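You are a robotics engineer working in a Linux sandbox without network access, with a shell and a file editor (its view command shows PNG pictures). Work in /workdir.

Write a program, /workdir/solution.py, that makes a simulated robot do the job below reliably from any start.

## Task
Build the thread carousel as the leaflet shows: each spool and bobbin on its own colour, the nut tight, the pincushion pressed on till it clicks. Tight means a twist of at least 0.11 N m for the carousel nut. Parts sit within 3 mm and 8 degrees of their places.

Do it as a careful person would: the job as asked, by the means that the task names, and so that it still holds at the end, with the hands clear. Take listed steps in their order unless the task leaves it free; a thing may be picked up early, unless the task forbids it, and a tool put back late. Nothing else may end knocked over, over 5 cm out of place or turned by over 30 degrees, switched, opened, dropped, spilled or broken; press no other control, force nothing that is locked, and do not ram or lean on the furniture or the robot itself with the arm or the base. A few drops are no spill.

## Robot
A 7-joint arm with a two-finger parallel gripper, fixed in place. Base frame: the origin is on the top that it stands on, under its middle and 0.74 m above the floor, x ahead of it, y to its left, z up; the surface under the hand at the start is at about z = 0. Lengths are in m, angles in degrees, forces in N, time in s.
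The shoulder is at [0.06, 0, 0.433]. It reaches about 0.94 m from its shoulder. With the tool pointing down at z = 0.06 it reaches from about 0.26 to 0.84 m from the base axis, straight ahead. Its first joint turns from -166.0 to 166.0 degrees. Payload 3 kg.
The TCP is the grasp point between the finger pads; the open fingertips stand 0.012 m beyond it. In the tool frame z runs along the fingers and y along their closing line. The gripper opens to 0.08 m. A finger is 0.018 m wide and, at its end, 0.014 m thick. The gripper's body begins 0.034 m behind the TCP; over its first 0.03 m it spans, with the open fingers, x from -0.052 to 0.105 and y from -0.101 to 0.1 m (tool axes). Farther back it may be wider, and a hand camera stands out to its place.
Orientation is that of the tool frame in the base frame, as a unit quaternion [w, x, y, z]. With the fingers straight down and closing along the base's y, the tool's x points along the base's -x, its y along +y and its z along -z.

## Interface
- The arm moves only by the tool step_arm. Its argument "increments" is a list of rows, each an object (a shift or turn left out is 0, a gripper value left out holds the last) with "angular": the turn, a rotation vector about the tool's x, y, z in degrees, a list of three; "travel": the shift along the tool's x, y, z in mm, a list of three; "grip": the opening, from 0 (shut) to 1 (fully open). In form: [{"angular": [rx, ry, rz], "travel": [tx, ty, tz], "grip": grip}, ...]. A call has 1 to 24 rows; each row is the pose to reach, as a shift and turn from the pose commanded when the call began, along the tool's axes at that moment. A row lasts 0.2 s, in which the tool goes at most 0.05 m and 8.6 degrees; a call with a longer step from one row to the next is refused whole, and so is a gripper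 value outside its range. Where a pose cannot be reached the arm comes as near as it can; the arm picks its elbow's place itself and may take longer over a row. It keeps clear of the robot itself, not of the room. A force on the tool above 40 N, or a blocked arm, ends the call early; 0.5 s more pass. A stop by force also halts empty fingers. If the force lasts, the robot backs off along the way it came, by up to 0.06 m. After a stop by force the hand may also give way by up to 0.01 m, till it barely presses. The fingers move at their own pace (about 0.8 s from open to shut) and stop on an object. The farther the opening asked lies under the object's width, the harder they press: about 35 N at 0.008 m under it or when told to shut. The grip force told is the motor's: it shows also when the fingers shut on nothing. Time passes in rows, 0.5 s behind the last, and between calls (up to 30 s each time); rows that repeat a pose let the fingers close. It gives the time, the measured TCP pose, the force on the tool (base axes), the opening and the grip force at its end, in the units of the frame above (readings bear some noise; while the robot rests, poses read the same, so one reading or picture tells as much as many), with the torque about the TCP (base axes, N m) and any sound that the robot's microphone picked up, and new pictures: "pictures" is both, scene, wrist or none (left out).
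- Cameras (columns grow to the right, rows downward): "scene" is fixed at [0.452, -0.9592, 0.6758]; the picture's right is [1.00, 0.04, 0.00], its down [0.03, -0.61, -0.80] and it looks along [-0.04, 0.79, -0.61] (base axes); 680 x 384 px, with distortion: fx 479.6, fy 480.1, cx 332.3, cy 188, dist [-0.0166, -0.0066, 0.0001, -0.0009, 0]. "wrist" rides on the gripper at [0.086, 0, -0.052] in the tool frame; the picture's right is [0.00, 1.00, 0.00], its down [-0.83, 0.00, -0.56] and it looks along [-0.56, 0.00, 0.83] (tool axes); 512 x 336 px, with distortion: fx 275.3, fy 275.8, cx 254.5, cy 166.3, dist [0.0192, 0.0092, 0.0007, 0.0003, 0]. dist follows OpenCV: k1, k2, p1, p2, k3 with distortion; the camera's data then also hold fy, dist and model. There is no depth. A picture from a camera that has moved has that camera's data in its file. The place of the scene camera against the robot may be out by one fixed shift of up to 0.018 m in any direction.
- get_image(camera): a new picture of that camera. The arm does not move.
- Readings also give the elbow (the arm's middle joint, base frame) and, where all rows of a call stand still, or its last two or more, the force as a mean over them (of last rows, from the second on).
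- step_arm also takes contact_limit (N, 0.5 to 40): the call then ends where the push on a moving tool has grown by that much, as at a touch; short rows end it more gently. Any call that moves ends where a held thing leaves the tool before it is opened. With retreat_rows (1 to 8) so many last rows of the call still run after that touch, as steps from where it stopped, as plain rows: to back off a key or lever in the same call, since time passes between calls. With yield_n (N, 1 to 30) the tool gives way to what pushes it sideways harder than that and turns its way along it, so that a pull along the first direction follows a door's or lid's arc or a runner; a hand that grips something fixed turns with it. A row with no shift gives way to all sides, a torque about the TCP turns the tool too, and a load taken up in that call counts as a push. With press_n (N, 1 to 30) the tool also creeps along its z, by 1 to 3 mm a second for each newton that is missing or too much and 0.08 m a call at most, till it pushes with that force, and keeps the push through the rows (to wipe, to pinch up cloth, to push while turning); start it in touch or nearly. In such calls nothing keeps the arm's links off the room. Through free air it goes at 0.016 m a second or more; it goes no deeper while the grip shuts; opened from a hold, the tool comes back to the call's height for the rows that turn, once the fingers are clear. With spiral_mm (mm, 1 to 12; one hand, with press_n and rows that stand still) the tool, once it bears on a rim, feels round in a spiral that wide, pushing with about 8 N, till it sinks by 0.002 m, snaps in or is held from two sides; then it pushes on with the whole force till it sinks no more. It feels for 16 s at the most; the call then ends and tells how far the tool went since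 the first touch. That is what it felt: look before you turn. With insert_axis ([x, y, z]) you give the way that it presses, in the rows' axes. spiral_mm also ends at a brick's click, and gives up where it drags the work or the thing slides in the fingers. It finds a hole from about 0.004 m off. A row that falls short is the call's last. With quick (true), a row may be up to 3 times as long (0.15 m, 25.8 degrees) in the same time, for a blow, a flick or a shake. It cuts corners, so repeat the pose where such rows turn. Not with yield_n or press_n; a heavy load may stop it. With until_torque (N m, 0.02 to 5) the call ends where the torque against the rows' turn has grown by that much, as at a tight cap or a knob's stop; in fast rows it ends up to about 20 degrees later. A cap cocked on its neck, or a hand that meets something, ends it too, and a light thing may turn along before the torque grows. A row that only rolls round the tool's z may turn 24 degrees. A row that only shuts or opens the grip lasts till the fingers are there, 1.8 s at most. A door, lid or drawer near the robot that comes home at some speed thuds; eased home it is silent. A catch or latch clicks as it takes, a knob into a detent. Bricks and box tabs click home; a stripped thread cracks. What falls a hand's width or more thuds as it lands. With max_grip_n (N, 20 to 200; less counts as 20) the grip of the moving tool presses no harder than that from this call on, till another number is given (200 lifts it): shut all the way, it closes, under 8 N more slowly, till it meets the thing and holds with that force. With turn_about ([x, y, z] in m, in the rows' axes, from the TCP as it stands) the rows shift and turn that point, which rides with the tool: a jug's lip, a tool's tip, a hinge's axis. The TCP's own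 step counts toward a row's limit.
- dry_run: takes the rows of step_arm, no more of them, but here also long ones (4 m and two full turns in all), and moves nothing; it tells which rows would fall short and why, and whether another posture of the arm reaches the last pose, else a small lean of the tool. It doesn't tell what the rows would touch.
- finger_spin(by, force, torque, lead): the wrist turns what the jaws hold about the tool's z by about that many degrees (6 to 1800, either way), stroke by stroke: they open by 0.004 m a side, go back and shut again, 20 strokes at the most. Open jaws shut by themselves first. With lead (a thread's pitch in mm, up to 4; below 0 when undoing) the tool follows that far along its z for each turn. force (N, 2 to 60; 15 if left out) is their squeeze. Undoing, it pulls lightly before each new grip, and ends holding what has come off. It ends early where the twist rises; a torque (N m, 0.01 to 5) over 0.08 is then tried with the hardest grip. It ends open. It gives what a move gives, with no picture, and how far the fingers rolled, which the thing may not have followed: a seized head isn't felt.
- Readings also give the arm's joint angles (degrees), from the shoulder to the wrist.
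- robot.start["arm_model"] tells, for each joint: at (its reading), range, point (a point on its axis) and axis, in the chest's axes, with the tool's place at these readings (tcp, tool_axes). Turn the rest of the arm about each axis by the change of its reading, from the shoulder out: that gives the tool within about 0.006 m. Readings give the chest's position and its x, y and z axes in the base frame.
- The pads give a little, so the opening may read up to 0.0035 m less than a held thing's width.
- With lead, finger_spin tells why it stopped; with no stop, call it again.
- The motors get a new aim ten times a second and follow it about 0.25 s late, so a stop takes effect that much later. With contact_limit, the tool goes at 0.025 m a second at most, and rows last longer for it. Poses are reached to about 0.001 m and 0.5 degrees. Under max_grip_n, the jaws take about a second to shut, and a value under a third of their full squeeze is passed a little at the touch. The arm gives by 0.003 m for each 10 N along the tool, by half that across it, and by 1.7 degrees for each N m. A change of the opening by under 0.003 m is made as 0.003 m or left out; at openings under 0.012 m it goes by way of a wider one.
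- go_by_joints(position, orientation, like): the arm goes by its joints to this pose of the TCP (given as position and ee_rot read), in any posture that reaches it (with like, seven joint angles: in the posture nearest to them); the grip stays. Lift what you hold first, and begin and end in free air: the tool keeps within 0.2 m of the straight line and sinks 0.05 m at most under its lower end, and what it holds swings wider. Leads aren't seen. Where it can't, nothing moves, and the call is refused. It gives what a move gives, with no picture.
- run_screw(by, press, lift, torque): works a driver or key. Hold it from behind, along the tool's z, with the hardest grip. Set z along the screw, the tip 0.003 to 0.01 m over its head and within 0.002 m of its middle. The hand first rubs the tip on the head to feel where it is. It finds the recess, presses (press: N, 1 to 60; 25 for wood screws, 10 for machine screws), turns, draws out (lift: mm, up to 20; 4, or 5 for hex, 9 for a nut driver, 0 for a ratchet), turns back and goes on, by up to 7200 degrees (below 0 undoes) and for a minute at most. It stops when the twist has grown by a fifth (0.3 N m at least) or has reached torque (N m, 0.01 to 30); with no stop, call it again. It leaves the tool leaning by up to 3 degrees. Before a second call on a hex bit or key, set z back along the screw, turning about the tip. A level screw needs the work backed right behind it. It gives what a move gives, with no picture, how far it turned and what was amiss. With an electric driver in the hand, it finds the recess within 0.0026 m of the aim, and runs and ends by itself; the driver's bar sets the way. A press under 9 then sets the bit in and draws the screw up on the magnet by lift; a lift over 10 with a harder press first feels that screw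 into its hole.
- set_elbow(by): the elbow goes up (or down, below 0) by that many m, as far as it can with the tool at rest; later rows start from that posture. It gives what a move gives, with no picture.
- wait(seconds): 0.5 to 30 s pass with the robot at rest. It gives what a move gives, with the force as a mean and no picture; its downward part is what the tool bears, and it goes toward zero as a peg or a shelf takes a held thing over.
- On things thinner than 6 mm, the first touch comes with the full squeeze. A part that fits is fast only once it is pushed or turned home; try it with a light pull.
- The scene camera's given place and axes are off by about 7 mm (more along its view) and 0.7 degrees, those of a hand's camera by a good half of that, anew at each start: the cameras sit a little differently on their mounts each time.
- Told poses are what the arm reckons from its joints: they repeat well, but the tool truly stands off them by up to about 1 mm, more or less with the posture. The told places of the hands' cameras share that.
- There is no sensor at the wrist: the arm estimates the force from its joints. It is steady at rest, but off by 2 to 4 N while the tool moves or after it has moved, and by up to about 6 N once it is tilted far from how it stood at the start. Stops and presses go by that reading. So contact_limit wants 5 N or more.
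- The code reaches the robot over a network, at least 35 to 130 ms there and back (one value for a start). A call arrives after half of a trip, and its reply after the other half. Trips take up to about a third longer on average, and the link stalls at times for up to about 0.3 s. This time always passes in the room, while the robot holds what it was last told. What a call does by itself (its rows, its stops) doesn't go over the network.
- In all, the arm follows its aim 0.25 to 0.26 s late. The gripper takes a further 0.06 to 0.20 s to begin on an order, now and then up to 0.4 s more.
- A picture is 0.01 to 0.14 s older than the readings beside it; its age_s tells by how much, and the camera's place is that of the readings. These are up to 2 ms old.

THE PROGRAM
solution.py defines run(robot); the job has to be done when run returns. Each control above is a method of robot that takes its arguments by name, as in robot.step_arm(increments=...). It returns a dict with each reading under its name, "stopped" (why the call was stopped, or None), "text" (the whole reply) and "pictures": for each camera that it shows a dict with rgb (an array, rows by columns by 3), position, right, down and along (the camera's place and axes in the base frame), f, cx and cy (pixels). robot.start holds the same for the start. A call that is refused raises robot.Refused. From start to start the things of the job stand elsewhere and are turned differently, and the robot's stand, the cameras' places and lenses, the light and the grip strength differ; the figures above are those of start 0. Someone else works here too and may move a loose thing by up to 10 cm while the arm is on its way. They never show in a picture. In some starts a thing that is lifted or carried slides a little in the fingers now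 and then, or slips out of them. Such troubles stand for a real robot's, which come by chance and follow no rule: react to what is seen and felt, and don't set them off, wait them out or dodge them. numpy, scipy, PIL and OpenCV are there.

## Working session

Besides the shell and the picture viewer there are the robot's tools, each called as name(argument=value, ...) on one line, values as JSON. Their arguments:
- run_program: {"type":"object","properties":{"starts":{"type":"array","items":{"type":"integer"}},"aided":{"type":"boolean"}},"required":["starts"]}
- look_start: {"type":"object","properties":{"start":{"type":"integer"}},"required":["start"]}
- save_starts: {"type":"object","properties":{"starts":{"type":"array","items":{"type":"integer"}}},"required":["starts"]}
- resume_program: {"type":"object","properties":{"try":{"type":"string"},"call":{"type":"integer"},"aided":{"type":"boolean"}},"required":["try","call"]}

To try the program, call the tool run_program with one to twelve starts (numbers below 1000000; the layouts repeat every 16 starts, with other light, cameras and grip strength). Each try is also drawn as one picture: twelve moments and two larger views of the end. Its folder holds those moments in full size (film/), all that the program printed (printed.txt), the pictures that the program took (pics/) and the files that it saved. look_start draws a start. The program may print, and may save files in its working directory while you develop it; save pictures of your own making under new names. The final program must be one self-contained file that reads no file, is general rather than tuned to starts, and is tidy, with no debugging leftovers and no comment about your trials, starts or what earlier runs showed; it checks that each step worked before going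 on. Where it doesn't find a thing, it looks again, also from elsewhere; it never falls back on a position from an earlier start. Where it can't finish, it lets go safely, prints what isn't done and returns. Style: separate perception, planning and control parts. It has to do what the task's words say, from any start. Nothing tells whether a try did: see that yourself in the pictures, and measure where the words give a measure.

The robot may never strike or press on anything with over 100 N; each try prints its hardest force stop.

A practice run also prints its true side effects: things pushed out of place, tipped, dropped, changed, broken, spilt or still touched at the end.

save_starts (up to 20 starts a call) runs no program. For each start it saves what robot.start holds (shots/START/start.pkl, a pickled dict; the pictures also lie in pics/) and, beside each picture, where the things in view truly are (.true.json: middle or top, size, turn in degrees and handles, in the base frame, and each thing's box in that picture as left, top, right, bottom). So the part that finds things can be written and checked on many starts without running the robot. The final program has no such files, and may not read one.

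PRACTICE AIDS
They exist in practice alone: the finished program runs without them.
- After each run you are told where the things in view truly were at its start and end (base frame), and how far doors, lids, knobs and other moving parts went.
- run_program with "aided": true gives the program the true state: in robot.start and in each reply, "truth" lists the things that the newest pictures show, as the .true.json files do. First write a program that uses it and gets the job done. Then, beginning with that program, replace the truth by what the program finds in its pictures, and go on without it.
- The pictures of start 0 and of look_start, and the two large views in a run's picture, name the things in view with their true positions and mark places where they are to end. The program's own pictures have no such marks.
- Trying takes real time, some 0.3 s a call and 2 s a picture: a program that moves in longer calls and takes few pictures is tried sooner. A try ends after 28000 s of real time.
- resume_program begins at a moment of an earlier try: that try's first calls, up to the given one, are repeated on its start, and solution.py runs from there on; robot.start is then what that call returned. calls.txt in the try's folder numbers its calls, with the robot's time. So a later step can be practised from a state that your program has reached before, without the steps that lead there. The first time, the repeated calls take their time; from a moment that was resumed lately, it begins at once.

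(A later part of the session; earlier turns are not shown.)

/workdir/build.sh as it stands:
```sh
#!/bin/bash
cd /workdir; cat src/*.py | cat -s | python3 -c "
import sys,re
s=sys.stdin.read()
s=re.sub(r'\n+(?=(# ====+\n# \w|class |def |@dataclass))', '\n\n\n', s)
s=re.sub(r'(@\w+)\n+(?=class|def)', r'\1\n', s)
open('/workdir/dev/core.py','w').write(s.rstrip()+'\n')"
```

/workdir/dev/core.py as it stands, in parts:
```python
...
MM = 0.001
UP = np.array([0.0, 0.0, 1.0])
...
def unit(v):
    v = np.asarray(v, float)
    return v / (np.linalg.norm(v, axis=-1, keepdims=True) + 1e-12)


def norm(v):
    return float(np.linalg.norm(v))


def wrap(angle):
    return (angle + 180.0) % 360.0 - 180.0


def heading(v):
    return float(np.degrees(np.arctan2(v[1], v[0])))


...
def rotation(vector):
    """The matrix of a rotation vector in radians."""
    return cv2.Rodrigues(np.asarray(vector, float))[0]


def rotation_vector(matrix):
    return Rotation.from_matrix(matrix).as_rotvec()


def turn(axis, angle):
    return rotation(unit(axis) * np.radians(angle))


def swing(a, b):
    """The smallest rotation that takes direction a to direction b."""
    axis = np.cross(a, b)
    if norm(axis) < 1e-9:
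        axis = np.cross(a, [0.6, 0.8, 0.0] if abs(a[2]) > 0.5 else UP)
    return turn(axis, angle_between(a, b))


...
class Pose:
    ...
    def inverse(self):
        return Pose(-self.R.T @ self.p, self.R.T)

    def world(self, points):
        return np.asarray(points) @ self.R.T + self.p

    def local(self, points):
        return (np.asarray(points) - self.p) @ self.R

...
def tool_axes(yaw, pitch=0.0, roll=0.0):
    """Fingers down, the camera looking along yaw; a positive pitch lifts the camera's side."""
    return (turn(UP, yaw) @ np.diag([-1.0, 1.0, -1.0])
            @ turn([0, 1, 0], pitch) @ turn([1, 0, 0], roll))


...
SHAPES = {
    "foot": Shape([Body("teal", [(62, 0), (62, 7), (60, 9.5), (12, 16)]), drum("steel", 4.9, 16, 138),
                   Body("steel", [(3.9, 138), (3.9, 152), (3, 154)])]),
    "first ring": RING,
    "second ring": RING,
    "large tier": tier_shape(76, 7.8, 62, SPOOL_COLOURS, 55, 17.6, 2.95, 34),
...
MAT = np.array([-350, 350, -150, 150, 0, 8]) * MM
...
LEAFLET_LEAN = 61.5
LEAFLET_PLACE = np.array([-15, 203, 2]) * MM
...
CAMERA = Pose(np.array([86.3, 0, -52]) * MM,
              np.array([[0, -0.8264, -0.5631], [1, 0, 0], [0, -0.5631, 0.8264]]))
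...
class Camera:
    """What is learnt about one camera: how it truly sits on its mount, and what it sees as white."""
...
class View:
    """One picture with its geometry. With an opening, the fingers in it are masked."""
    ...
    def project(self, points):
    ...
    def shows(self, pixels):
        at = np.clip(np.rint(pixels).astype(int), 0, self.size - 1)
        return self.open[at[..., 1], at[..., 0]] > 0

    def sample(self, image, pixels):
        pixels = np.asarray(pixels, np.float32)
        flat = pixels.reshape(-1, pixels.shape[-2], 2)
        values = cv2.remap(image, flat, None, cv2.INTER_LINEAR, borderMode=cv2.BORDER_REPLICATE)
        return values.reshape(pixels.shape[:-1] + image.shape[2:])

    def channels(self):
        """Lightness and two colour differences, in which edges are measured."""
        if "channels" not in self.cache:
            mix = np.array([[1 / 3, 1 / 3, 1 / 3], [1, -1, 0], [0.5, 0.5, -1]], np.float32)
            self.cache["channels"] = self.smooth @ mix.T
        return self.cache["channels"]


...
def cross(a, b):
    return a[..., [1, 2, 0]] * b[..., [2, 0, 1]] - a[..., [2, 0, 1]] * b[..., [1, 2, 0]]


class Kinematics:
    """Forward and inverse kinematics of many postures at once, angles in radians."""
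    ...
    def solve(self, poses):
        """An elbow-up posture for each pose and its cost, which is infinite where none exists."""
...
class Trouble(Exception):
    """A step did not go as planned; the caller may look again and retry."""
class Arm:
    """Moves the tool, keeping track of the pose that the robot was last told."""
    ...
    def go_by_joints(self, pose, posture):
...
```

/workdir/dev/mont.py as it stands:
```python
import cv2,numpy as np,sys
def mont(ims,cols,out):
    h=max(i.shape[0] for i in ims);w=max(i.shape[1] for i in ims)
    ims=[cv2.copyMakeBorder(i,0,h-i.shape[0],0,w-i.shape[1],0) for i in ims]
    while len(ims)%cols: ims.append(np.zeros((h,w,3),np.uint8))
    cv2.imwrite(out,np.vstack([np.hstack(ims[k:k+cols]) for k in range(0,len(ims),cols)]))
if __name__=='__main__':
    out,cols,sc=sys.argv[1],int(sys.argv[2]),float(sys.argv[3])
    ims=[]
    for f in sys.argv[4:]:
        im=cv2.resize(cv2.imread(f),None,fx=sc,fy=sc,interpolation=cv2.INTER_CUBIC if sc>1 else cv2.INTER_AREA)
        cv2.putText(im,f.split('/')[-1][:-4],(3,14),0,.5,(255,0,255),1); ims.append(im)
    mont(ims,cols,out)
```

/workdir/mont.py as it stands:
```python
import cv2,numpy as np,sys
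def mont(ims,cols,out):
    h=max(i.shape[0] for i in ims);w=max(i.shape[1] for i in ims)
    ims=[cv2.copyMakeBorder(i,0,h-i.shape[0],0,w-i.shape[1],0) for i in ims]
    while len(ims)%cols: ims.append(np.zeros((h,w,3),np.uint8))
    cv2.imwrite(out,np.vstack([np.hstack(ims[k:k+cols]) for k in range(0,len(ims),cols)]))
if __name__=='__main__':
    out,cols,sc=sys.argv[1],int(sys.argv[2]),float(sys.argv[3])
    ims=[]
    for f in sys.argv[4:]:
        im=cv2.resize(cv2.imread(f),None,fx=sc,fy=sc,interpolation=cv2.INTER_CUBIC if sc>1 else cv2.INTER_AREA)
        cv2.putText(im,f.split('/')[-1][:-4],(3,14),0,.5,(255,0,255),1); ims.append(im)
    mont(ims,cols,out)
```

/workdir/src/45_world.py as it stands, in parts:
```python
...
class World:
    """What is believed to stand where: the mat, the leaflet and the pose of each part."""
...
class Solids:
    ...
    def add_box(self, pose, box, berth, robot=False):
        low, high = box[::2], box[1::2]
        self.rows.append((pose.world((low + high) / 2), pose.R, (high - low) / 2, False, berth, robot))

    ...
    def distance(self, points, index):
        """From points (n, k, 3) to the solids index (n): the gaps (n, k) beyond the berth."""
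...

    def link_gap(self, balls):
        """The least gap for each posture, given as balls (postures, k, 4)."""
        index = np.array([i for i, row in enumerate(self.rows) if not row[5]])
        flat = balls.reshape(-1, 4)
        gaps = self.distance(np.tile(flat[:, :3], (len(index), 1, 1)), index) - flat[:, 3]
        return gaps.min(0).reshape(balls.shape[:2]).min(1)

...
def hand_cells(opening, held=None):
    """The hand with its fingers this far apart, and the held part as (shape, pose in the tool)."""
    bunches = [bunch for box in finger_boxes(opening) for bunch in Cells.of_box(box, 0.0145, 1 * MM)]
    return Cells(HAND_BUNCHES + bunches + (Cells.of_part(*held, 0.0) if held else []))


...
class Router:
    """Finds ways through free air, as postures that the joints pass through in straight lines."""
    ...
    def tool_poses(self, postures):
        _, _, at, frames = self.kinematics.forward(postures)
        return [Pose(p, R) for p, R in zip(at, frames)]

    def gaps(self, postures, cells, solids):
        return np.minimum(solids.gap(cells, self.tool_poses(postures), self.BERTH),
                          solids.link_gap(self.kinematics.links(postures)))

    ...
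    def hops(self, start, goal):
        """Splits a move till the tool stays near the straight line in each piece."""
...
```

View /workdir/v/a.png

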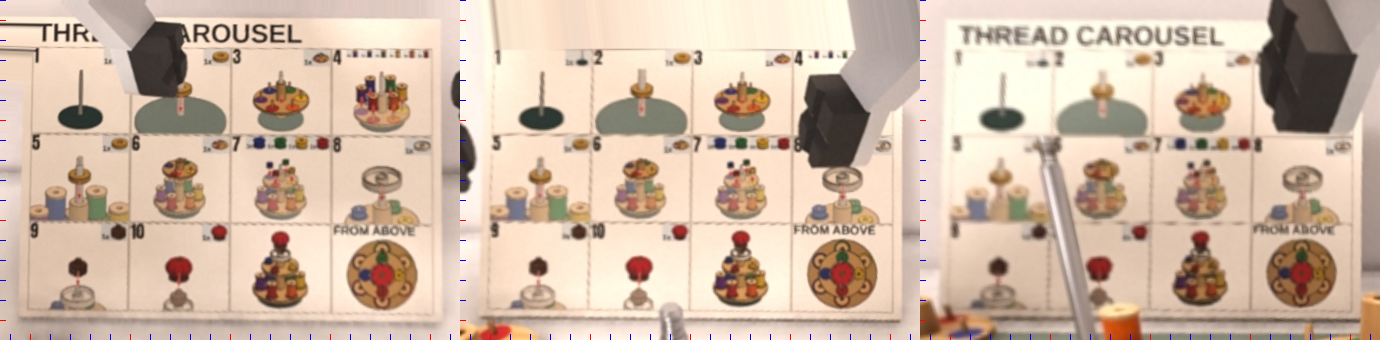

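```bash
cd /workdir; cat > src/25_fit.py <<'EOF'

# =============================================================================
# Perception: fitting a part's model to edges
# =============================================================================

def hidden_by(drums, points, eye):
    """Which points a row of drums hides from the eye, all in the drums' frame."""
    way = eye - points
    offset = points[:, None, :2] - drums[:, :2]
    a = (way[:, :2] ** 2).sum(1)[:, None] + 1e-12
    b = (offset * way[:, None, :2]).sum(2)
    square = b * b - a * ((offset ** 2).sum(2) - (drums[:, 2] - 0.25 * MM) ** 2)
    root = np.sqrt(np.maximum(square, 0))
    rise = np.where(np.abs(way[:, 2:]) < 1e-9, 1e-9, way[:, 2:])
    low, high = ((drums[:, k] + pad - points[:, 2:]) / rise for k, pad in ((3, 1e-4), (4, -1e-4)))
    enter = np.maximum(np.maximum((-b - root) / a, np.minimum(low, high)), 0)
    leave = np.minimum(np.minimum((-b + root) / a, np.maximum(low, high)), 1)
    return ((square > 0) & (leave > enter)).any(1)


def in_front(view, shape, pose, others):
    """Those of the other parts that may hide some of this one."""
    eye = view.pose.p
    way = unit(pose.p - eye)
    found = []
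    for other, other_pose in others:
        along = np.clip((other_pose.p - eye) @ way, 0, norm(pose.p - eye) + shape.reach)
        if norm(other_pose.p - eye - along * way) < shape.reach + other.reach:
            found.append((other, other_pose))
    return found


def unhidden(view, points, others):
    eye = view.pose.p
    seen = view.pose.local(points)[:, 2] > 0.02
    for other, pose in others:
        seen &= ~hidden_by(other.outer, pose.local(points), pose.local(eye))
    return seen


@dataclass
class Outline:
    """Samples along a model's visible edges in one picture."""
    points: np.ndarray
    pixels: np.ndarray
    normals: np.ndarray
    weights: np.ndarray
    pieces: np.ndarray
    share: float


def outline(shape, pose, view, others=(), spacing=2.0):
    eye = pose.local(view.pose.p)
    runs = []
    for index, piece in enumerate(shape.bodies + shape.spots):
        if isinstance(piece, Spot) and unit(eye - [*piece.at, piece.height])[2] * piece.facing < 0.2:
            continue
        pixels = view.project(pose.world(piece.points)).astype(np.float32)
        hull = cv2.convexHull(pixels, returnPoints=False)[:, 0]
        hull = np.append(hull, hull[0])
        sides = np.diff(pixels[hull], axis=0)
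        lengths = np.hypot(*sides.T) + 1e-6
        ends = np.cumsum(lengths)
        count = int(np.clip(ends[-1] / spacing, 6, 300))
        at = (np.arange(count) + 0.5) * ends[-1] / count
        side = np.searchsorted(ends, at)
        rest = ((ends[side] - at) / lengths[side])[:, None]
        runs.append((piece.points[hull[side]] * rest + piece.points[hull[side + 1]] * (1 - rest),
                     sides[side][:, ::-1] * [1, -1] / lengths[side, None],
                     np.full(count, piece.weight), np.full(count, index)))
    points, normals, weights, pieces = (np.concatenate(column) for column in zip(*runs))
    own = ~hidden_by(shape.inner, points, eye)
    points = pose.world(points)
    pixels = view.project(points)
    keep = own & unhidden(view, points, others)
    keep &= view.shows(pixels + 2 * normals) & view.shows(pixels - 2 * normals)
    return Outline(points[keep], pixels[keep], normals[keep], weights[keep], pieces[keep],
                   keep.sum() / max(own.sum(), 1))


def find_edges(view, edge, spread):
    """For each sample, how far along its normal the likeliest edge lies, and how strong it is."""
    steps = np.arange(-int(2.5 * spread + 2), int(2.5 * spread + 2) + 0.1, 0.5)
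    pixels = edge.pixels[:, None] + steps[:, None] * edge.normals[:, None]
    profile = view.sample(view.channels(), pixels)
    slope = np.linalg.norm(profile[:, 2:] - profile[:, :-2], axis=2) * view.shows(pixels)[:, 1:-1]
    middle, steps = slope[:, 1:-1], steps[2:-2]
    peaks = (middle >= slope[:, :-2]) & (middle > slope[:, 2:])
    merit = np.sqrt(middle) * peaks * np.exp(-0.5 * (steps / spread) ** 2)
    best, row = merit.argmax(1), np.arange(len(merit))
    before, top, after = (slope[row, best + k] for k in range(3))
    fine = 0.25 * np.clip((before - after) / np.minimum(before - 2 * top + after, -1e-9), -2, 2)
    return steps[best] + fine, top * (merit[row, best] > 0)


def edge_equations(shape, pose, view, others, spread):
    """Offsets in pixels, their weights, and how they follow the part's and the camera's motion."""
    edge = outline(shape, pose, view, others)
    if len(edge.points) < 8:
        return np.zeros(0), np.zeros(0), np.zeros((0, 12))
    offsets, strengths = find_edges(view, edge, spread)
    camera = view.pose
    q = camera.local(edge.points)
    scaled = edge.normals * view.f / q[:, 2:]
    slope = np.column_stack([scaled, -(scaled * q[:, :2]).sum(1) / q[:, 2]])
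    turned = slope @ camera.R.T
    jacobian = np.hstack([turned, cross(edge.points - pose.p, turned), -slope, -cross(q, slope)])
    weights = edge.weights * strengths ** 2 / (strengths ** 2 + 0.03 ** 2)
    return offsets, weights / (1 + (2 * offsets / spread) ** 2), jacobian


def fit(shape, pose, views, others=(), spreads=(3, 2.5, 2, 1.5, 1.2, 1.2), prior=None,
        slack=(0.01, 30.0), calibrate=False):
    """Refines a pose. It is drawn to the prior, whose slack in place and in tilt is given."""
    prior = prior or pose
    near = [in_front(view, shape, pose, others) for view in views]
    stiffness = 4 / np.repeat([slack[0], np.radians(slack[1]), 0.005, 0.01], 3) ** 2
    camera = views[0].camera
    size = 12 if calibrate else 6
    for spread in spreads:
        offsets, weights, jacobian = (np.concatenate(column) for column in zip(
            *[edge_equations(shape, pose, view, front, spread) for view, front in zip(views, near)]))
        tilt = rotation_vector(swing(prior.axis, pose.axis))
        astray = np.concatenate([pose.p - prior.p, tilt, camera.mount.p, rotation_vector(camera.mount.R)])
        if not shape.pegs:
            jacobian[:, 3:6] -= np.outer(jacobian[:, 3:6] @ pose.axis, pose.axis)
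        normal = jacobian.T @ (jacobian * weights[:, None]) + np.diag(stiffness)
        pull = jacobian.T @ (weights * offsets) - stiffness * astray
        step = np.linalg.solve(normal[:size, :size], pull[:size])
        pose = Pose(pose.p + step[:3], rotation(step[3:6]) @ pose.R)
        if calibrate:
            camera.mount = camera.mount @ Pose(step[6:9], rotation(step[9:]))
    return pose

EOF
cat > src/30_board.py <<'EOF'

# =============================================================================
# Perception: the mat and the leaflet
# =============================================================================

def brightest_colour(view):
    """The tint of the pale surfaces that fill most of a wide view."""
    pixels = view.smooth[view.open > 0][::7]
    pale = pixels[(pixels.max(1) < 0.97) & (pixels.min(1) > 0.7 * pixels.max(1))]
    pale = pale[pale.sum(1) >= np.median(pale.sum(1))]
    return np.median(pale / pale.mean(1, keepdims=True), axis=0)


def mat_likeness(view):
    """1 where a pixel looks like the grey-green mat, -1 where it looks like the pale table."""
    rgb = cv2.GaussianBlur(view.smooth, (0, 0), 1.0) / view.camera.white + 0.02
    green, blue = np.log(rgb[..., 1] / rgb[..., 0]), np.log(rgb[..., 1] / rgb[..., 2])
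    light = rgb.mean(2)
    mat = (green > 0.05) & (blue > -0.1) & (blue < 0.35) & (light > 0.15)
    table = (np.abs(green) < 0.05) & (np.abs(blue) < 0.12) & (light > 0.4)
    return (mat.astype(np.float32) - table) * view.open


def on_plane(view, image, points):
    """The image as it lies on a grid of points, zero where the view does not reach."""
    pixels = view.project(points)
    return view.sample(image, pixels) * (view.shows(pixels) & (view.pose.local(points)[..., 2] > 0.05))


def locate_mat(views, near, span, turns, cell):
    """The mat's pose, up to half a turn, within span of the pose near and at one of the turns."""
    length, width = np.rint(2 * MAT[[1, 3]] / cell / 2).astype(int) * 2
    border = 2 * int(np.ceil(0.012 / cell))
    x, y = np.meshgrid(*(np.arange(-n, n) * cell + cell / 2
                         for n in (int((span + 0.4) / cell), int((span + 0.2) / cell))))
    images = [mat_likeness(view) for view in views]
    best = (-np.inf, None)
    for angle in turns:
        frame = near @ Pose(np.zeros(3), turn(UP, angle))
        grid = frame.world(np.dstack([x, y, np.full_like(x, MAT[5])]))
        votes = sum(on_plane(view, image, grid) for view, image in zip(views, images))
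        votes = np.clip(votes, -1, 1).astype(np.float32)
        inside, wider = (cv2.boxFilter(votes, -1, (length + k, width + k), normalize=False,
                                       borderType=cv2.BORDER_CONSTANT) for k in (0, border))
        merit = (2 * inside - wider) / (length * width)
        at = np.unravel_index(merit.argmax(), merit.shape)
        if merit[at] > best[0]:
            best = (merit[at], frame @ Pose(np.array([x[at] - cell / 2, y[at] - cell / 2, 0.0])))
    return best[1] if best[0] > 0.25 else None


def leaflet_pose(mat, along=0.0, back=0.0, twist=0.0):
    return mat @ Pose(LEAFLET_PLACE + [along, back, 0], turn(UP, twist) @ turn([1, 0, 0], LEAFLET_LEAN))


def ink(view, blur):
    """How much darker each pixel is than the paper round it."""
    light = view.smooth.mean(2)
    paper = cv2.morphologyEx(light, cv2.MORPH_CLOSE, np.ones((5, 5)))
    depth = np.minimum((paper - light) / (paper + 0.05), 0.08) * (paper > 0.45) * view.open
    return cv2.GaussianBlur(depth.astype(np.float32), (0, 0), blur)


def facing_leaflet(views, mat):
    """Of the mat's two half turns, the one that has the printed sheet behind it."""
    x, y = np.meshgrid(np.linspace(-0.17, 0.17, 40), np.linspace(0.03, 0.27, 30))
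    sheet = np.dstack([x, y, 0 * x])

    def print_seen(pose):
        leaflet = leaflet_pose(pose)
        return sum(on_plane(view, ink(view, 1.0), leaflet.world(sheet)).mean() for view in views
                   if leaflet.local(view.pose.p)[2] > 0)
    return max((mat, mat @ Pose(np.zeros(3), turn(UP, 180))), key=print_seen)


def locate_leaflet(views, mat):
    """Fits the grid that frames the leaflet's twelve panels."""
    lines = [(x, y, 1, 0) for x in range(-200, 201, 100) for y in range(20, 270, 14)]
    lines += [(x, y, 0, 1) for x in range(-190, 200, 20) for y in (10, 97, 184, 271)]
    lines = np.array(lines, float)
    on, across = (np.column_stack([lines[:, k:k + 2], np.zeros(len(lines))]) for k in (0, 2))
    probes = np.vstack([on, on + 9 * across, on - 9 * across]) * MM
    best = np.zeros(3)
    for blur, spans, counts in ((2.0, (0.12, 0.05, 8), (35, 15, 9)), (1.0, (0.007, 0.008, 2), (7, 9, 9))):
        images = [ink(view, blur) for view in views]
        shifts = np.array([(a, b) for a in np.linspace(-1, 1, counts[0]) * spans[0] + best[0]
                           for b in np.linspace(-1, 1, counts[1]) * spans[1] + best[1]])
        found = []
        for twist in np.linspace(-1, 1, counts[2]) * spans[2] + best[2]:
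            points = leaflet_pose(mat, twist=twist).world(probes) + (shifts @ mat.R[:, :2].T)[:, None]
            seen = sum(on_plane(view, image, points) for view, image in zip(views, images))
            merit = seen.reshape(len(shifts), 3, -1).mean(2) @ [1, -0.5, -0.5]
            found.append((merit.max(), *shifts[merit.argmax()], twist))
        best = np.array(max(found)[1:])
    return leaflet_pose(mat, *best)

EOF
./build.sh; cd dev; cat > dv.py <<'EOF'
from core import *
import json,pickle,glob,time,os,sys
from mont import mont
def load(f,cam,opening=None):
    j=json.load(open(f[:-4]+'.json')); j['rgb']=cv2.imread(f)[...,::-1].copy(); v=View(j,cam,opening); v.name=f; return v
def draw(v,shape,pose,size=240,others=(),label=None,pad=8):
    uv=v.project(pose.world(shape.points)); c=(uv.max(0)+uv.min(0))/2; r=min((uv.max(0)-uv.min(0)).max()/2+pad,300); s=size/2/r
    M=np.array([[s,0,size/2-s*c[0]],[0,s,size/2-s*c[1]]])
    im=cv2.warpAffine(v.rgb[...,::-1],M,(size,size),flags=cv2.INTER_CUBIC)
    for p in (outline(shape,pose,v,others,1.5).pixels-c)*s+size/2: im[int(np.clip(round(p[1]),0,size-1)),int(np.clip(round(p[0]),0,size-1))]=(255,255,0)
    if label: cv2.putText(im,label,(2,11),0,.4,(255,0,255),1)
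    return im
EOF
cat > m8.py <<'EOF'
from dv import *
for s in range(16):
    t=time.time(); sc,wc=Camera(),Camera(); V=[load(f'/workdir/shots/{s}/pics/000_scene.png',sc),load(f'/workdir/shots/{s}/pics/000_wrist.png',wc,.08)]
    for v in V: v.camera.white=brightest_colour(v)
    m=locate_mat(V[:1],Pose(np.array([.4,0,0])),.6,np.arange(-90,90,3),.01); m=locate_mat(V[:1],m,.03,np.arange(-3,3.1,.5),.004); m=facing_leaflet(V[:1],m); L=locate_leaflet(V[:1],m); l=m.inverse()@L
    print(s,m.p.round(3),round(heading(m.R[:,0]),1),sc.white.round(2),wc.white.round(2),'leaflet',l.p.round(3),round(heading(l.R[:,0]),1),round(time.time()-t,1))
EOF
python3 m8.py
```

```text
0 [ 0.492 -0.168  0.   ] -45.0 [1.06 0.99 0.95] [1.09 0.99 0.92] leaflet [-0.034  0.197  0.002] 0.0 0.6
1 [0.557 0.175 0.   ] 1.5 [1.06 0.99 0.94] [1.04 1.   0.96] leaflet [0.041 0.18  0.002] -3.5 0.6
2 [ 0.475 -0.165  0.   ] -45.5 [1.09 1.   0.91] [1.04 1.01 0.94] leaflet [-0.017  0.194  0.002] -2.0 0.6
3 [ 0.475 -0.236  0.   ] -45.0 [1.07 1.   0.93] [1.11 0.99 0.9 ] leaflet [-0.062  0.201  0.002] -2.5 0.6
4 [ 0.437 -0.271  0.   ] -46.5 [1.09 1.01 0.9 ] [1.06 1.01 0.92] leaflet [0.009 0.201 0.002] 2.5 0.6
5 [0.516 0.234 0.   ] 0.0 [1.12 0.99 0.9 ] [1.09 1.   0.92] leaflet [0.067 0.193 0.002] 4.0 0.6
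6 [0.45 0.27 0.  ] -0.5 [1.01 1.01 0.99] [1.03 1.01 0.96] leaflet [0.105 0.176 0.002] -1.5 0.6
7 [0.45 0.27 0.  ] 1.0 [1.05 1.   0.95] [1.08 1.   0.91] leaflet [0.011 0.197 0.002] 0.5 0.5
8 [0.554 0.26  0.   ] -0.5 [1.08 1.   0.92] [1.09 1.   0.91] leaflet [-0.055  0.199  0.002] -3.5 0.5
9 [0.466 0.14  0.   ] 0.5 [1.09 0.99 0.92] [1.11 0.99 0.9 ] leaflet [-0.015  0.194  0.002] 0.0 0.5
10 [0.488 0.26  0.   ] 0.0 [1.07 1.   0.93] [1.08 1.01 0.93] leaflet [-0.008  0.184  0.002] -3.5 0.5
11 [0.29  0.404 0.   ] -89.5 [1.08 0.98 0.93] [1.04 0.98 0.97] leaflet [0.03  0.186 0.002] 1.5 0.5
12 [0.45  0.252 0.   ] 0.5 [1.02 0.99 0.99] [1.03 1.   0.97] leaflet [0.011 0.194 0.002] -1.0 0.6
13 [0.51 0.2  0.  ] 0.0 [1.09 0.99 0.92] [1.09 0.99 0.93] leaflet [0.011 0.182 0.002] -2.0 0.6
14 [0.48  0.276 0.   ] 0.0 [1.08 1.01 0.91] [1.05 1.01 0.93] leaflet [-0.046  0.181  0.002] 4.0 0.6
15 [0.446 0.266 0.   ] 0.5 [1.06 1.01 0.93] [1.05 1.07 0.89] leaflet [-0.071  0.206  0.002] -1.0 0.5
```

```bash
cd /workdir; cat > src/70_cell.py <<'EOF'

# =============================================================================
# Looking and getting about
# =============================================================================

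class Workcell:
    """Ties the arm, the cameras and the planner to one picture of the world."""

    def __init__(self, robot):
        self.robot = robot
        self.arm = Arm(robot)
        self.kinematics = Kinematics(robot.start)
        self.world = World()
        self.router = Router(self.kinematics, self.world)
        self.wrist, self.scene = Camera(), Camera()
        self.held = None
        self.unknown_height = 0.19

    def obstacles(self, *without):
        """Till the parts are found, a slab of air over the board counts as taken."""
        solids = self.world.obstacles(*without)
        if self.unknown_height:
            solids.add_box(self.world.mat, np.array([-0.45, 0.45, -0.25, 0.2, 0, self.unknown_height]), 0)
        return solids

    def cells(self):
        return hand_cells(self.arm.opening, self.held and (self.held.shape, self.held.pose))

    def travel(self, pose, posture):
        route = self.router.route(self.arm.posture, posture, self.cells(), self.obstacles())
        if route is None:
            raise Trouble("no free way for the arm")
        stops = []
        for start, goal in zip([self.arm.posture] + route, route):
            stops += self.router.hops(start, goal)
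        for stop in stops[:-1]:
            self.arm.go_by_joints(self.router.tool_poses(stop)[0], stop)
        self.arm.go_by_joints(pose, posture)

    def last_view(self):
        return View(self.arm.reading["pictures"]["wrist"], self.wrist, self.arm.opening)

    def look(self):
        self.arm.rest(pictures="wrist")
        return self.last_view()

    def look_at(self, target, distance, yaw=None, pitch=15.0, unlike=()):
        """Takes a picture of the target from a free place, from another side than the views unlike."""
        target = np.asarray(target, float)
        aim = CAMERA.world(distance * unit([0, -0.08, 1]))
        options = [(y, p) for y in range(0, 360, 15) for p in (-30, -15, 0, 15, 30, 45)]
        poses = [Pose(target - R @ aim, R) for R in (tool_axes(*option) for option in options)]
        postures, costs = self.kinematics.solve(poses)
        eyes = np.array([(pose @ CAMERA).p for pose in poses])
        yaws, pitches = np.array(options).T
        costs += ((pitches - pitch) / 30) ** 2 + 0.15 * np.abs(postures - self.arm.posture).sum(1) / 2
        if yaw is not None:
            costs += (wrap(yaws - yaw) / 40) ** 2
        for view in unlike:
            apart = np.degrees(np.arccos(np.clip(unit(eyes - target) @ unit(view.pose.p - target), -1, 1)))
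            costs += 4 * np.maximum(1 - apart / 35, 0)
        solids, cells = self.obstacles(), self.cells()
        sight = self.world.obstacles()
        for k in np.argsort(costs)[:40]:
            if np.isinf(costs[k]) or self.router.gaps(postures[k:k + 1], cells, solids)[0] < 0.012:
                continue
            ray = np.linspace(target + 0.07 * unit(eyes[k] - target), eyes[k], 15)
            if sight.point_gaps(ray).min() < 0:
                continue
            try:
                self.travel(poses[k], postures[k])
            except Trouble:
                continue
            return self.look()
        raise Trouble("no place to look from")

    def find_board(self):
        """The mat and the leaflet: roughly from the fixed camera, then closely from the hand's."""
        wide = View(self.robot.start["pictures"]["scene"], self.scene)
        self.scene.white = self.wrist.white = brightest_colour(wide)
        mat = locate_mat([wide], Pose(np.array([0.4, 0, 0])), 0.6, np.arange(-90, 90, 3), 0.01)
        if mat is None:
            raise Trouble("the mat is not in sight")
        mat = self.world.mat = facing_leaflet([wide], mat)
        self.world.leaflet = locate_leaflet([wide], mat)
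        toward_leaflet = heading(mat.R[:, 1])
        views = [self.look_at(mat.world([x, 0.02, 0]), 0.48, toward_leaflet, 15) for x in (-0.15, 0.15)]
        self.wrist.white = np.mean([brightest_colour(view) for view in views], axis=0)
        self.place_board(views, 0.1)
        return views

    def place_board(self, views, span):
        mat = locate_mat(views, self.world.mat, span, np.arange(-4, 4.1, 1), 0.005)
        mat = mat and locate_mat(views, mat, 0.01, np.arange(-0.9, 1, 0.3), 0.002)
        if mat is None:
            raise Trouble("the hand's camera does not see the mat")
        self.world.mat = mat
        self.world.leaflet = locate_leaflet(views, mat)

    def calibrate(self, tier, views):
        """Finds how the camera sits on the hand by seeing the large tier from several sides."""
        shape = SHAPES["large tier"]
        outward = heading(tier.p)
        for yaw, pitch in ((-80, 0), (-70, 30), (0, -15), (0, 30), (70, 30), (80, 0)):
            views = views + [self.look_at(tier.p - 0.02 * UP, 0.27, outward + yaw, pitch)]
            tier = fit(shape, tier, views, spreads=(8, 6, 5, 4, 3, 2), calibrate=True)
        self.world.parts["large tier"] = fit(shape, tier, views, calibrate=True)
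        return views

    def sweep(self):
        """Two pictures of each third of the board."""
        views = []
        for x in (0.25, 0.0, -0.25):
            target = self.world.mat.world([x, 0, 0])
            views.append(self.look_at(target, 0.33, heading(self.world.mat.R[:, 1]), 15))
            views.append(self.look_at(target, 0.33, None, 15, unlike=views[-1:]))
        return views

EOF
python3 - <<'EOF'
s=open('/workdir/src/45_world.py').read()
s=s.replace('''    def link_gap(self''','''    def point_gaps(self, points):
        index = np.arange(len(self.rows))
        return self.distance(np.tile(points, (len(index), 1, 1)), index).min(0)

    def link_gap(self''')
open('/workdir/src/45_world.py','w').write(s)
EOF
./build.sh; cat > solution.py <<'EOF'
import sys,time,pickle; sys.path.insert(0,'/workdir/dev')
from core import *
def run(robot):
    t=time.time(); c=Workcell(robot); V=c.find_board()
    th={x['name']:x for x in robot.start['truth']}
    T=th['large tier']; F=th['carousel foot']
    c.world.parts['foot']=Pose(np.array(F['centre'])); c.unknown_height=.08
    V=c.calibrate(Pose(np.array(T['centre']),turn(UP,T['yaw']-90)),V); V+=c.sweep(); c.place_board(V,.02)
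    l=c.world.mat.inverse()@c.world.leaflet
    print('mat',c.world.mat.p.round(4),round(heading(c.world.mat.R[:,0]),1),'leaflet',l.p.round(3),round(heading(l.R[:,0]),1),'mount',(c.wrist.mount.p*1e3).round(1),np.degrees(rotation_vector(c.wrist.mount.R)).round(2),'tier err',((c.world.parts['large tier'].p-T['centre'])*1e3).round(1),'%.0fs'%(time.time()-t))
    for v in V: v.cache={}; v.smooth=None
    pickle.dump((V,c.world,robot.start['truth']),open('survey.pkl','wb'))
EOF
```

```text
(no output)
```

run_program(starts=[0,11], aided=true)

```text
start 0: the program ran to its end; ended at 54 s after 29 calls; force stops 0; side effects: none; picture: runs/006_start0/film.png
truly, at the start (base frame, m): carousel foot middle [0.472, -0.191, 0.085], turned -45.0 degrees; bearing ring middle [0.457, -0.341, 0.012], turned 150.0 degrees; bearing ring middle [0.5, -0.407, 0.011], turned -33.0 degrees; large tier middle [0.639, -0.265, 0.039], turned -45.0 degrees; cotton spool middle [0.228, -0.122, 0.029], turned 33.0 degrees; cotton spool middle [0.314, -0.181, 0.029], turned -49.0 degrees; cotton spool middle [0.306, -0.113, 0.029], turned -10.0 degrees; cotton spool middle [0.358, -0.135, 0.029], turned 167.0 degrees; cotton spool middle [0.309, 0.073, 0.029], turned 114.0 degrees; cotton spool middle [0.531, -0.105, 0.029], turned -69.0 degrees; small tier middle [0.429, 0.054, 0.026], turned 134.0 degrees; machine bobbin middle [0.65, -0.483, 0.018], turned 47.0 degrees; machine bobbin middle [0.478, -0.377, 0.014], turned 94.0 degrees; machine bobbin middle [0.686, -0.362, 0.014], turned -142.0 degrees; machine bobbin middle [0.729, -0.446, 0.009], turned -7.0 degrees; button dish middle [0.398, -0.284, 0.014], turned -44.0 degrees
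truly, at the end (base frame, m): carousel foot middle [0.472, -0.191, 0.085], turned -45.0 degrees; bearing ring middle [0.457, -0.341, 0.012], turned 150.0 degrees; bearing ring middle [0.5, -0.407, 0.011], turned -33.0 degrees; large tier middle [0.639, -0.265, 0.039], turned -45.0 degrees; cotton spool middle [0.228, -0.122, 0.029], turned 33.0 degrees; cotton spool middle [0.314, -0.181, 0.029], turned -49.0 degrees; cotton spool middle [0.306, -0.113, 0.029], turned -10.0 degrees; cotton spool middle [0.358, -0.135, 0.029], turned 167.0 degrees; cotton spool middle [0.309, 0.073, 0.029], turned 114.0 degrees; cotton spool middle [0.531, -0.105, 0.029], turned -69.0 degrees; small tier middle [0.429, 0.054, 0.026], turned 134.0 degrees; machine bobbin middle [0.65, -0.483, 0.018], turned 47.0 degrees; machine bobbin middle [0.478, -0.377, 0.014], turned 94.0 degrees; machine bobbin middle [0.686, -0.362, 0.014], turned -142.0 degrees; machine bobbin middle [0.729, -0.446, 0.009], turned -7.0 degrees; button dish middle [0.398, -0.284, 0.014], turned -44.0 degrees
mat [ 0.4856 -0.1789  0.    ] -44.7 leaflet [-0.036  0.193  0.002] -0.5 mount [ 1.6  2.6 -1.8] [-0.18 -0.09 -0.07] tier err [-0.5 -0.4  0.5] 26s

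start 11: the program ran to its end; ended at 52 s after 28 calls; force stops 0; side effects: none; picture: runs/006_start11/film.png
truly, at the start (base frame, m): carousel foot middle [0.1, 0.309, 0.083], turned -83.0 degrees; bearing ring middle [0.244, 0.352, 0.012], turned -117.0 degrees; bearing ring middle [0.238, 0.503, 0.012], turned 175.0 degrees; large tier middle [0.318, 0.17, 0.039], turned -90.0 degrees; cotton spool middle [0.197, 0.559, 0.029], turned -134.0 degrees; cotton spool middle [0.258, 0.453, 0.029], turned 167.0 degrees; cotton spool middle [0.109, 0.441, 0.021], turned -107.0 degrees; cotton spool middle [0.09, 0.513, 0.014], turned -83.0 degrees; cotton spool middle [0.388, 0.641, 0.029], turned 16.0 degrees; cotton spool middle [0.305, 0.64, 0.029], turned 176.0 degrees; small tier middle [0.358, 0.445, 0.026], turned -90.0 degrees; machine bobbin middle [0.433, 0.166, 0.01], turned 62.0 degrees; machine bobbin middle [0.44, 0.059, 0.01], turned 96.0 degrees; machine bobbin middle [0.234, 0.068, 0.014], turned 96.0 degrees; machine bobbin middle [0.259, 0.315, 0.014], turned -82.0 degrees; button dish middle [0.373, 0.325, 0.014], turned -90.0 degrees
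truly, at the end (base frame, m): carousel foot middle [0.1, 0.309, 0.083], turned -83.0 degrees; bearing ring middle [0.244, 0.352, 0.012], turned -117.0 degrees; bearing ring middle [0.238, 0.503, 0.012], turned 175.0 degrees; large tier middle [0.318, 0.17, 0.039], turned -90.0 degrees; cotton spool middle [0.197, 0.559, 0.029], turned -134.0 degrees; cotton spool middle [0.258, 0.453, 0.029], turned 167.0 degrees; cotton spool middle [0.109, 0.441, 0.021], turned -107.0 degrees; cotton spool middle [0.09, 0.513, 0.014], turned -83.0 degrees; cotton spool middle [0.388, 0.641, 0.029], turned 16.0 degrees; cotton spool middle [0.305, 0.64, 0.029], turned 176.0 degrees; small tier middle [0.358, 0.445, 0.026], turned -90.0 degrees; machine bobbin middle [0.433, 0.166, 0.01], turned 62.0 degrees; machine bobbin middle [0.234, 0.068, 0.014], turned 96.0 degrees; machine bobbin middle [0.259, 0.315, 0.014], turned -82.0 degrees; button dish middle [0.373, 0.325, 0.014], turned -90.0 degrees; round pincushion middle [0.286, -0.029, 0.023], turned 79.0 degrees
mat [0.27 0.34 0.  ] -90.0 leaflet [0.018 0.191 0.002] -1.5 mount [ 0.9 -2.1  6.7] [-0.17 -0.01  0.15] tier err [-0.6  0.7 -0.3] 26s
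```

```bash
cd /workdir; ls; wc -l src/*; cat build.sh; cat solution.py
```

```text
build.sh
dev
mont.py
pics
runs
shots
solution.py
src
start0
v
  105 src/00_head.py
  136 src/10_shapes.py
   86 src/20_view.py
  134 src/25_fit.py
   96 src/30_board.py
  101 src/40_kin.py
  225 src/45_world.py
   84 src/60_ctrl.py
  118 src/70_cell.py
 1085 total
#!/bin/bash
cd /workdir; cat src/*.py | cat -s | python3 -c "
import sys,re
s=sys.stdin.read()
s=re.sub(r'\n+(?=(# ====+\n# \w|class |def |@dataclass))', '\n\n\n', s)
s=re.sub(r'(@\w+)\n+(?=class|def)', r'\1\n', s)
open('/workdir/dev/core.py','w').write(s.rstrip()+'\n')"
import sys,time,pickle; sys.path.insert(0,'/workdir/dev')
from core import *
def run(robot):
    t=time.time(); c=Workcell(robot); V=c.find_board()
    th={x['name']:x for x in robot.start['truth']}
    T=th['large tier']; F=th['carousel foot']
    c.world.parts['foot']=Pose(np.array(F['centre'])); c.unknown_height=.08
    V=c.calibrate(Pose(np.array(T['centre']),turn(UP,T['yaw']-90)),V); V+=c.sweep(); c.place_board(V,.02)
    l=c.world.mat.inverse()@c.world.leaflet
    print('mat',c.world.mat.p.round(4),round(heading(c.world.mat.R[:,0]),1),'leaflet',l.p.round(3),round(heading(l.R[:,0]),1),'mount',(c.wrist.mount.p*1e3).round(1),np.degrees(rotation_vector(c.wrist.mount.R)).round(2),'tier err',((c.world.parts['large tier'].p-T['centre'])*1e3).round(1),'%.0fs'%(time.time()-t))
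    for v in V: v.cache={}; v.smooth=None
    pickle.dump((V,c.world,robot.start['truth']),open('survey.pkl','wb'))
```

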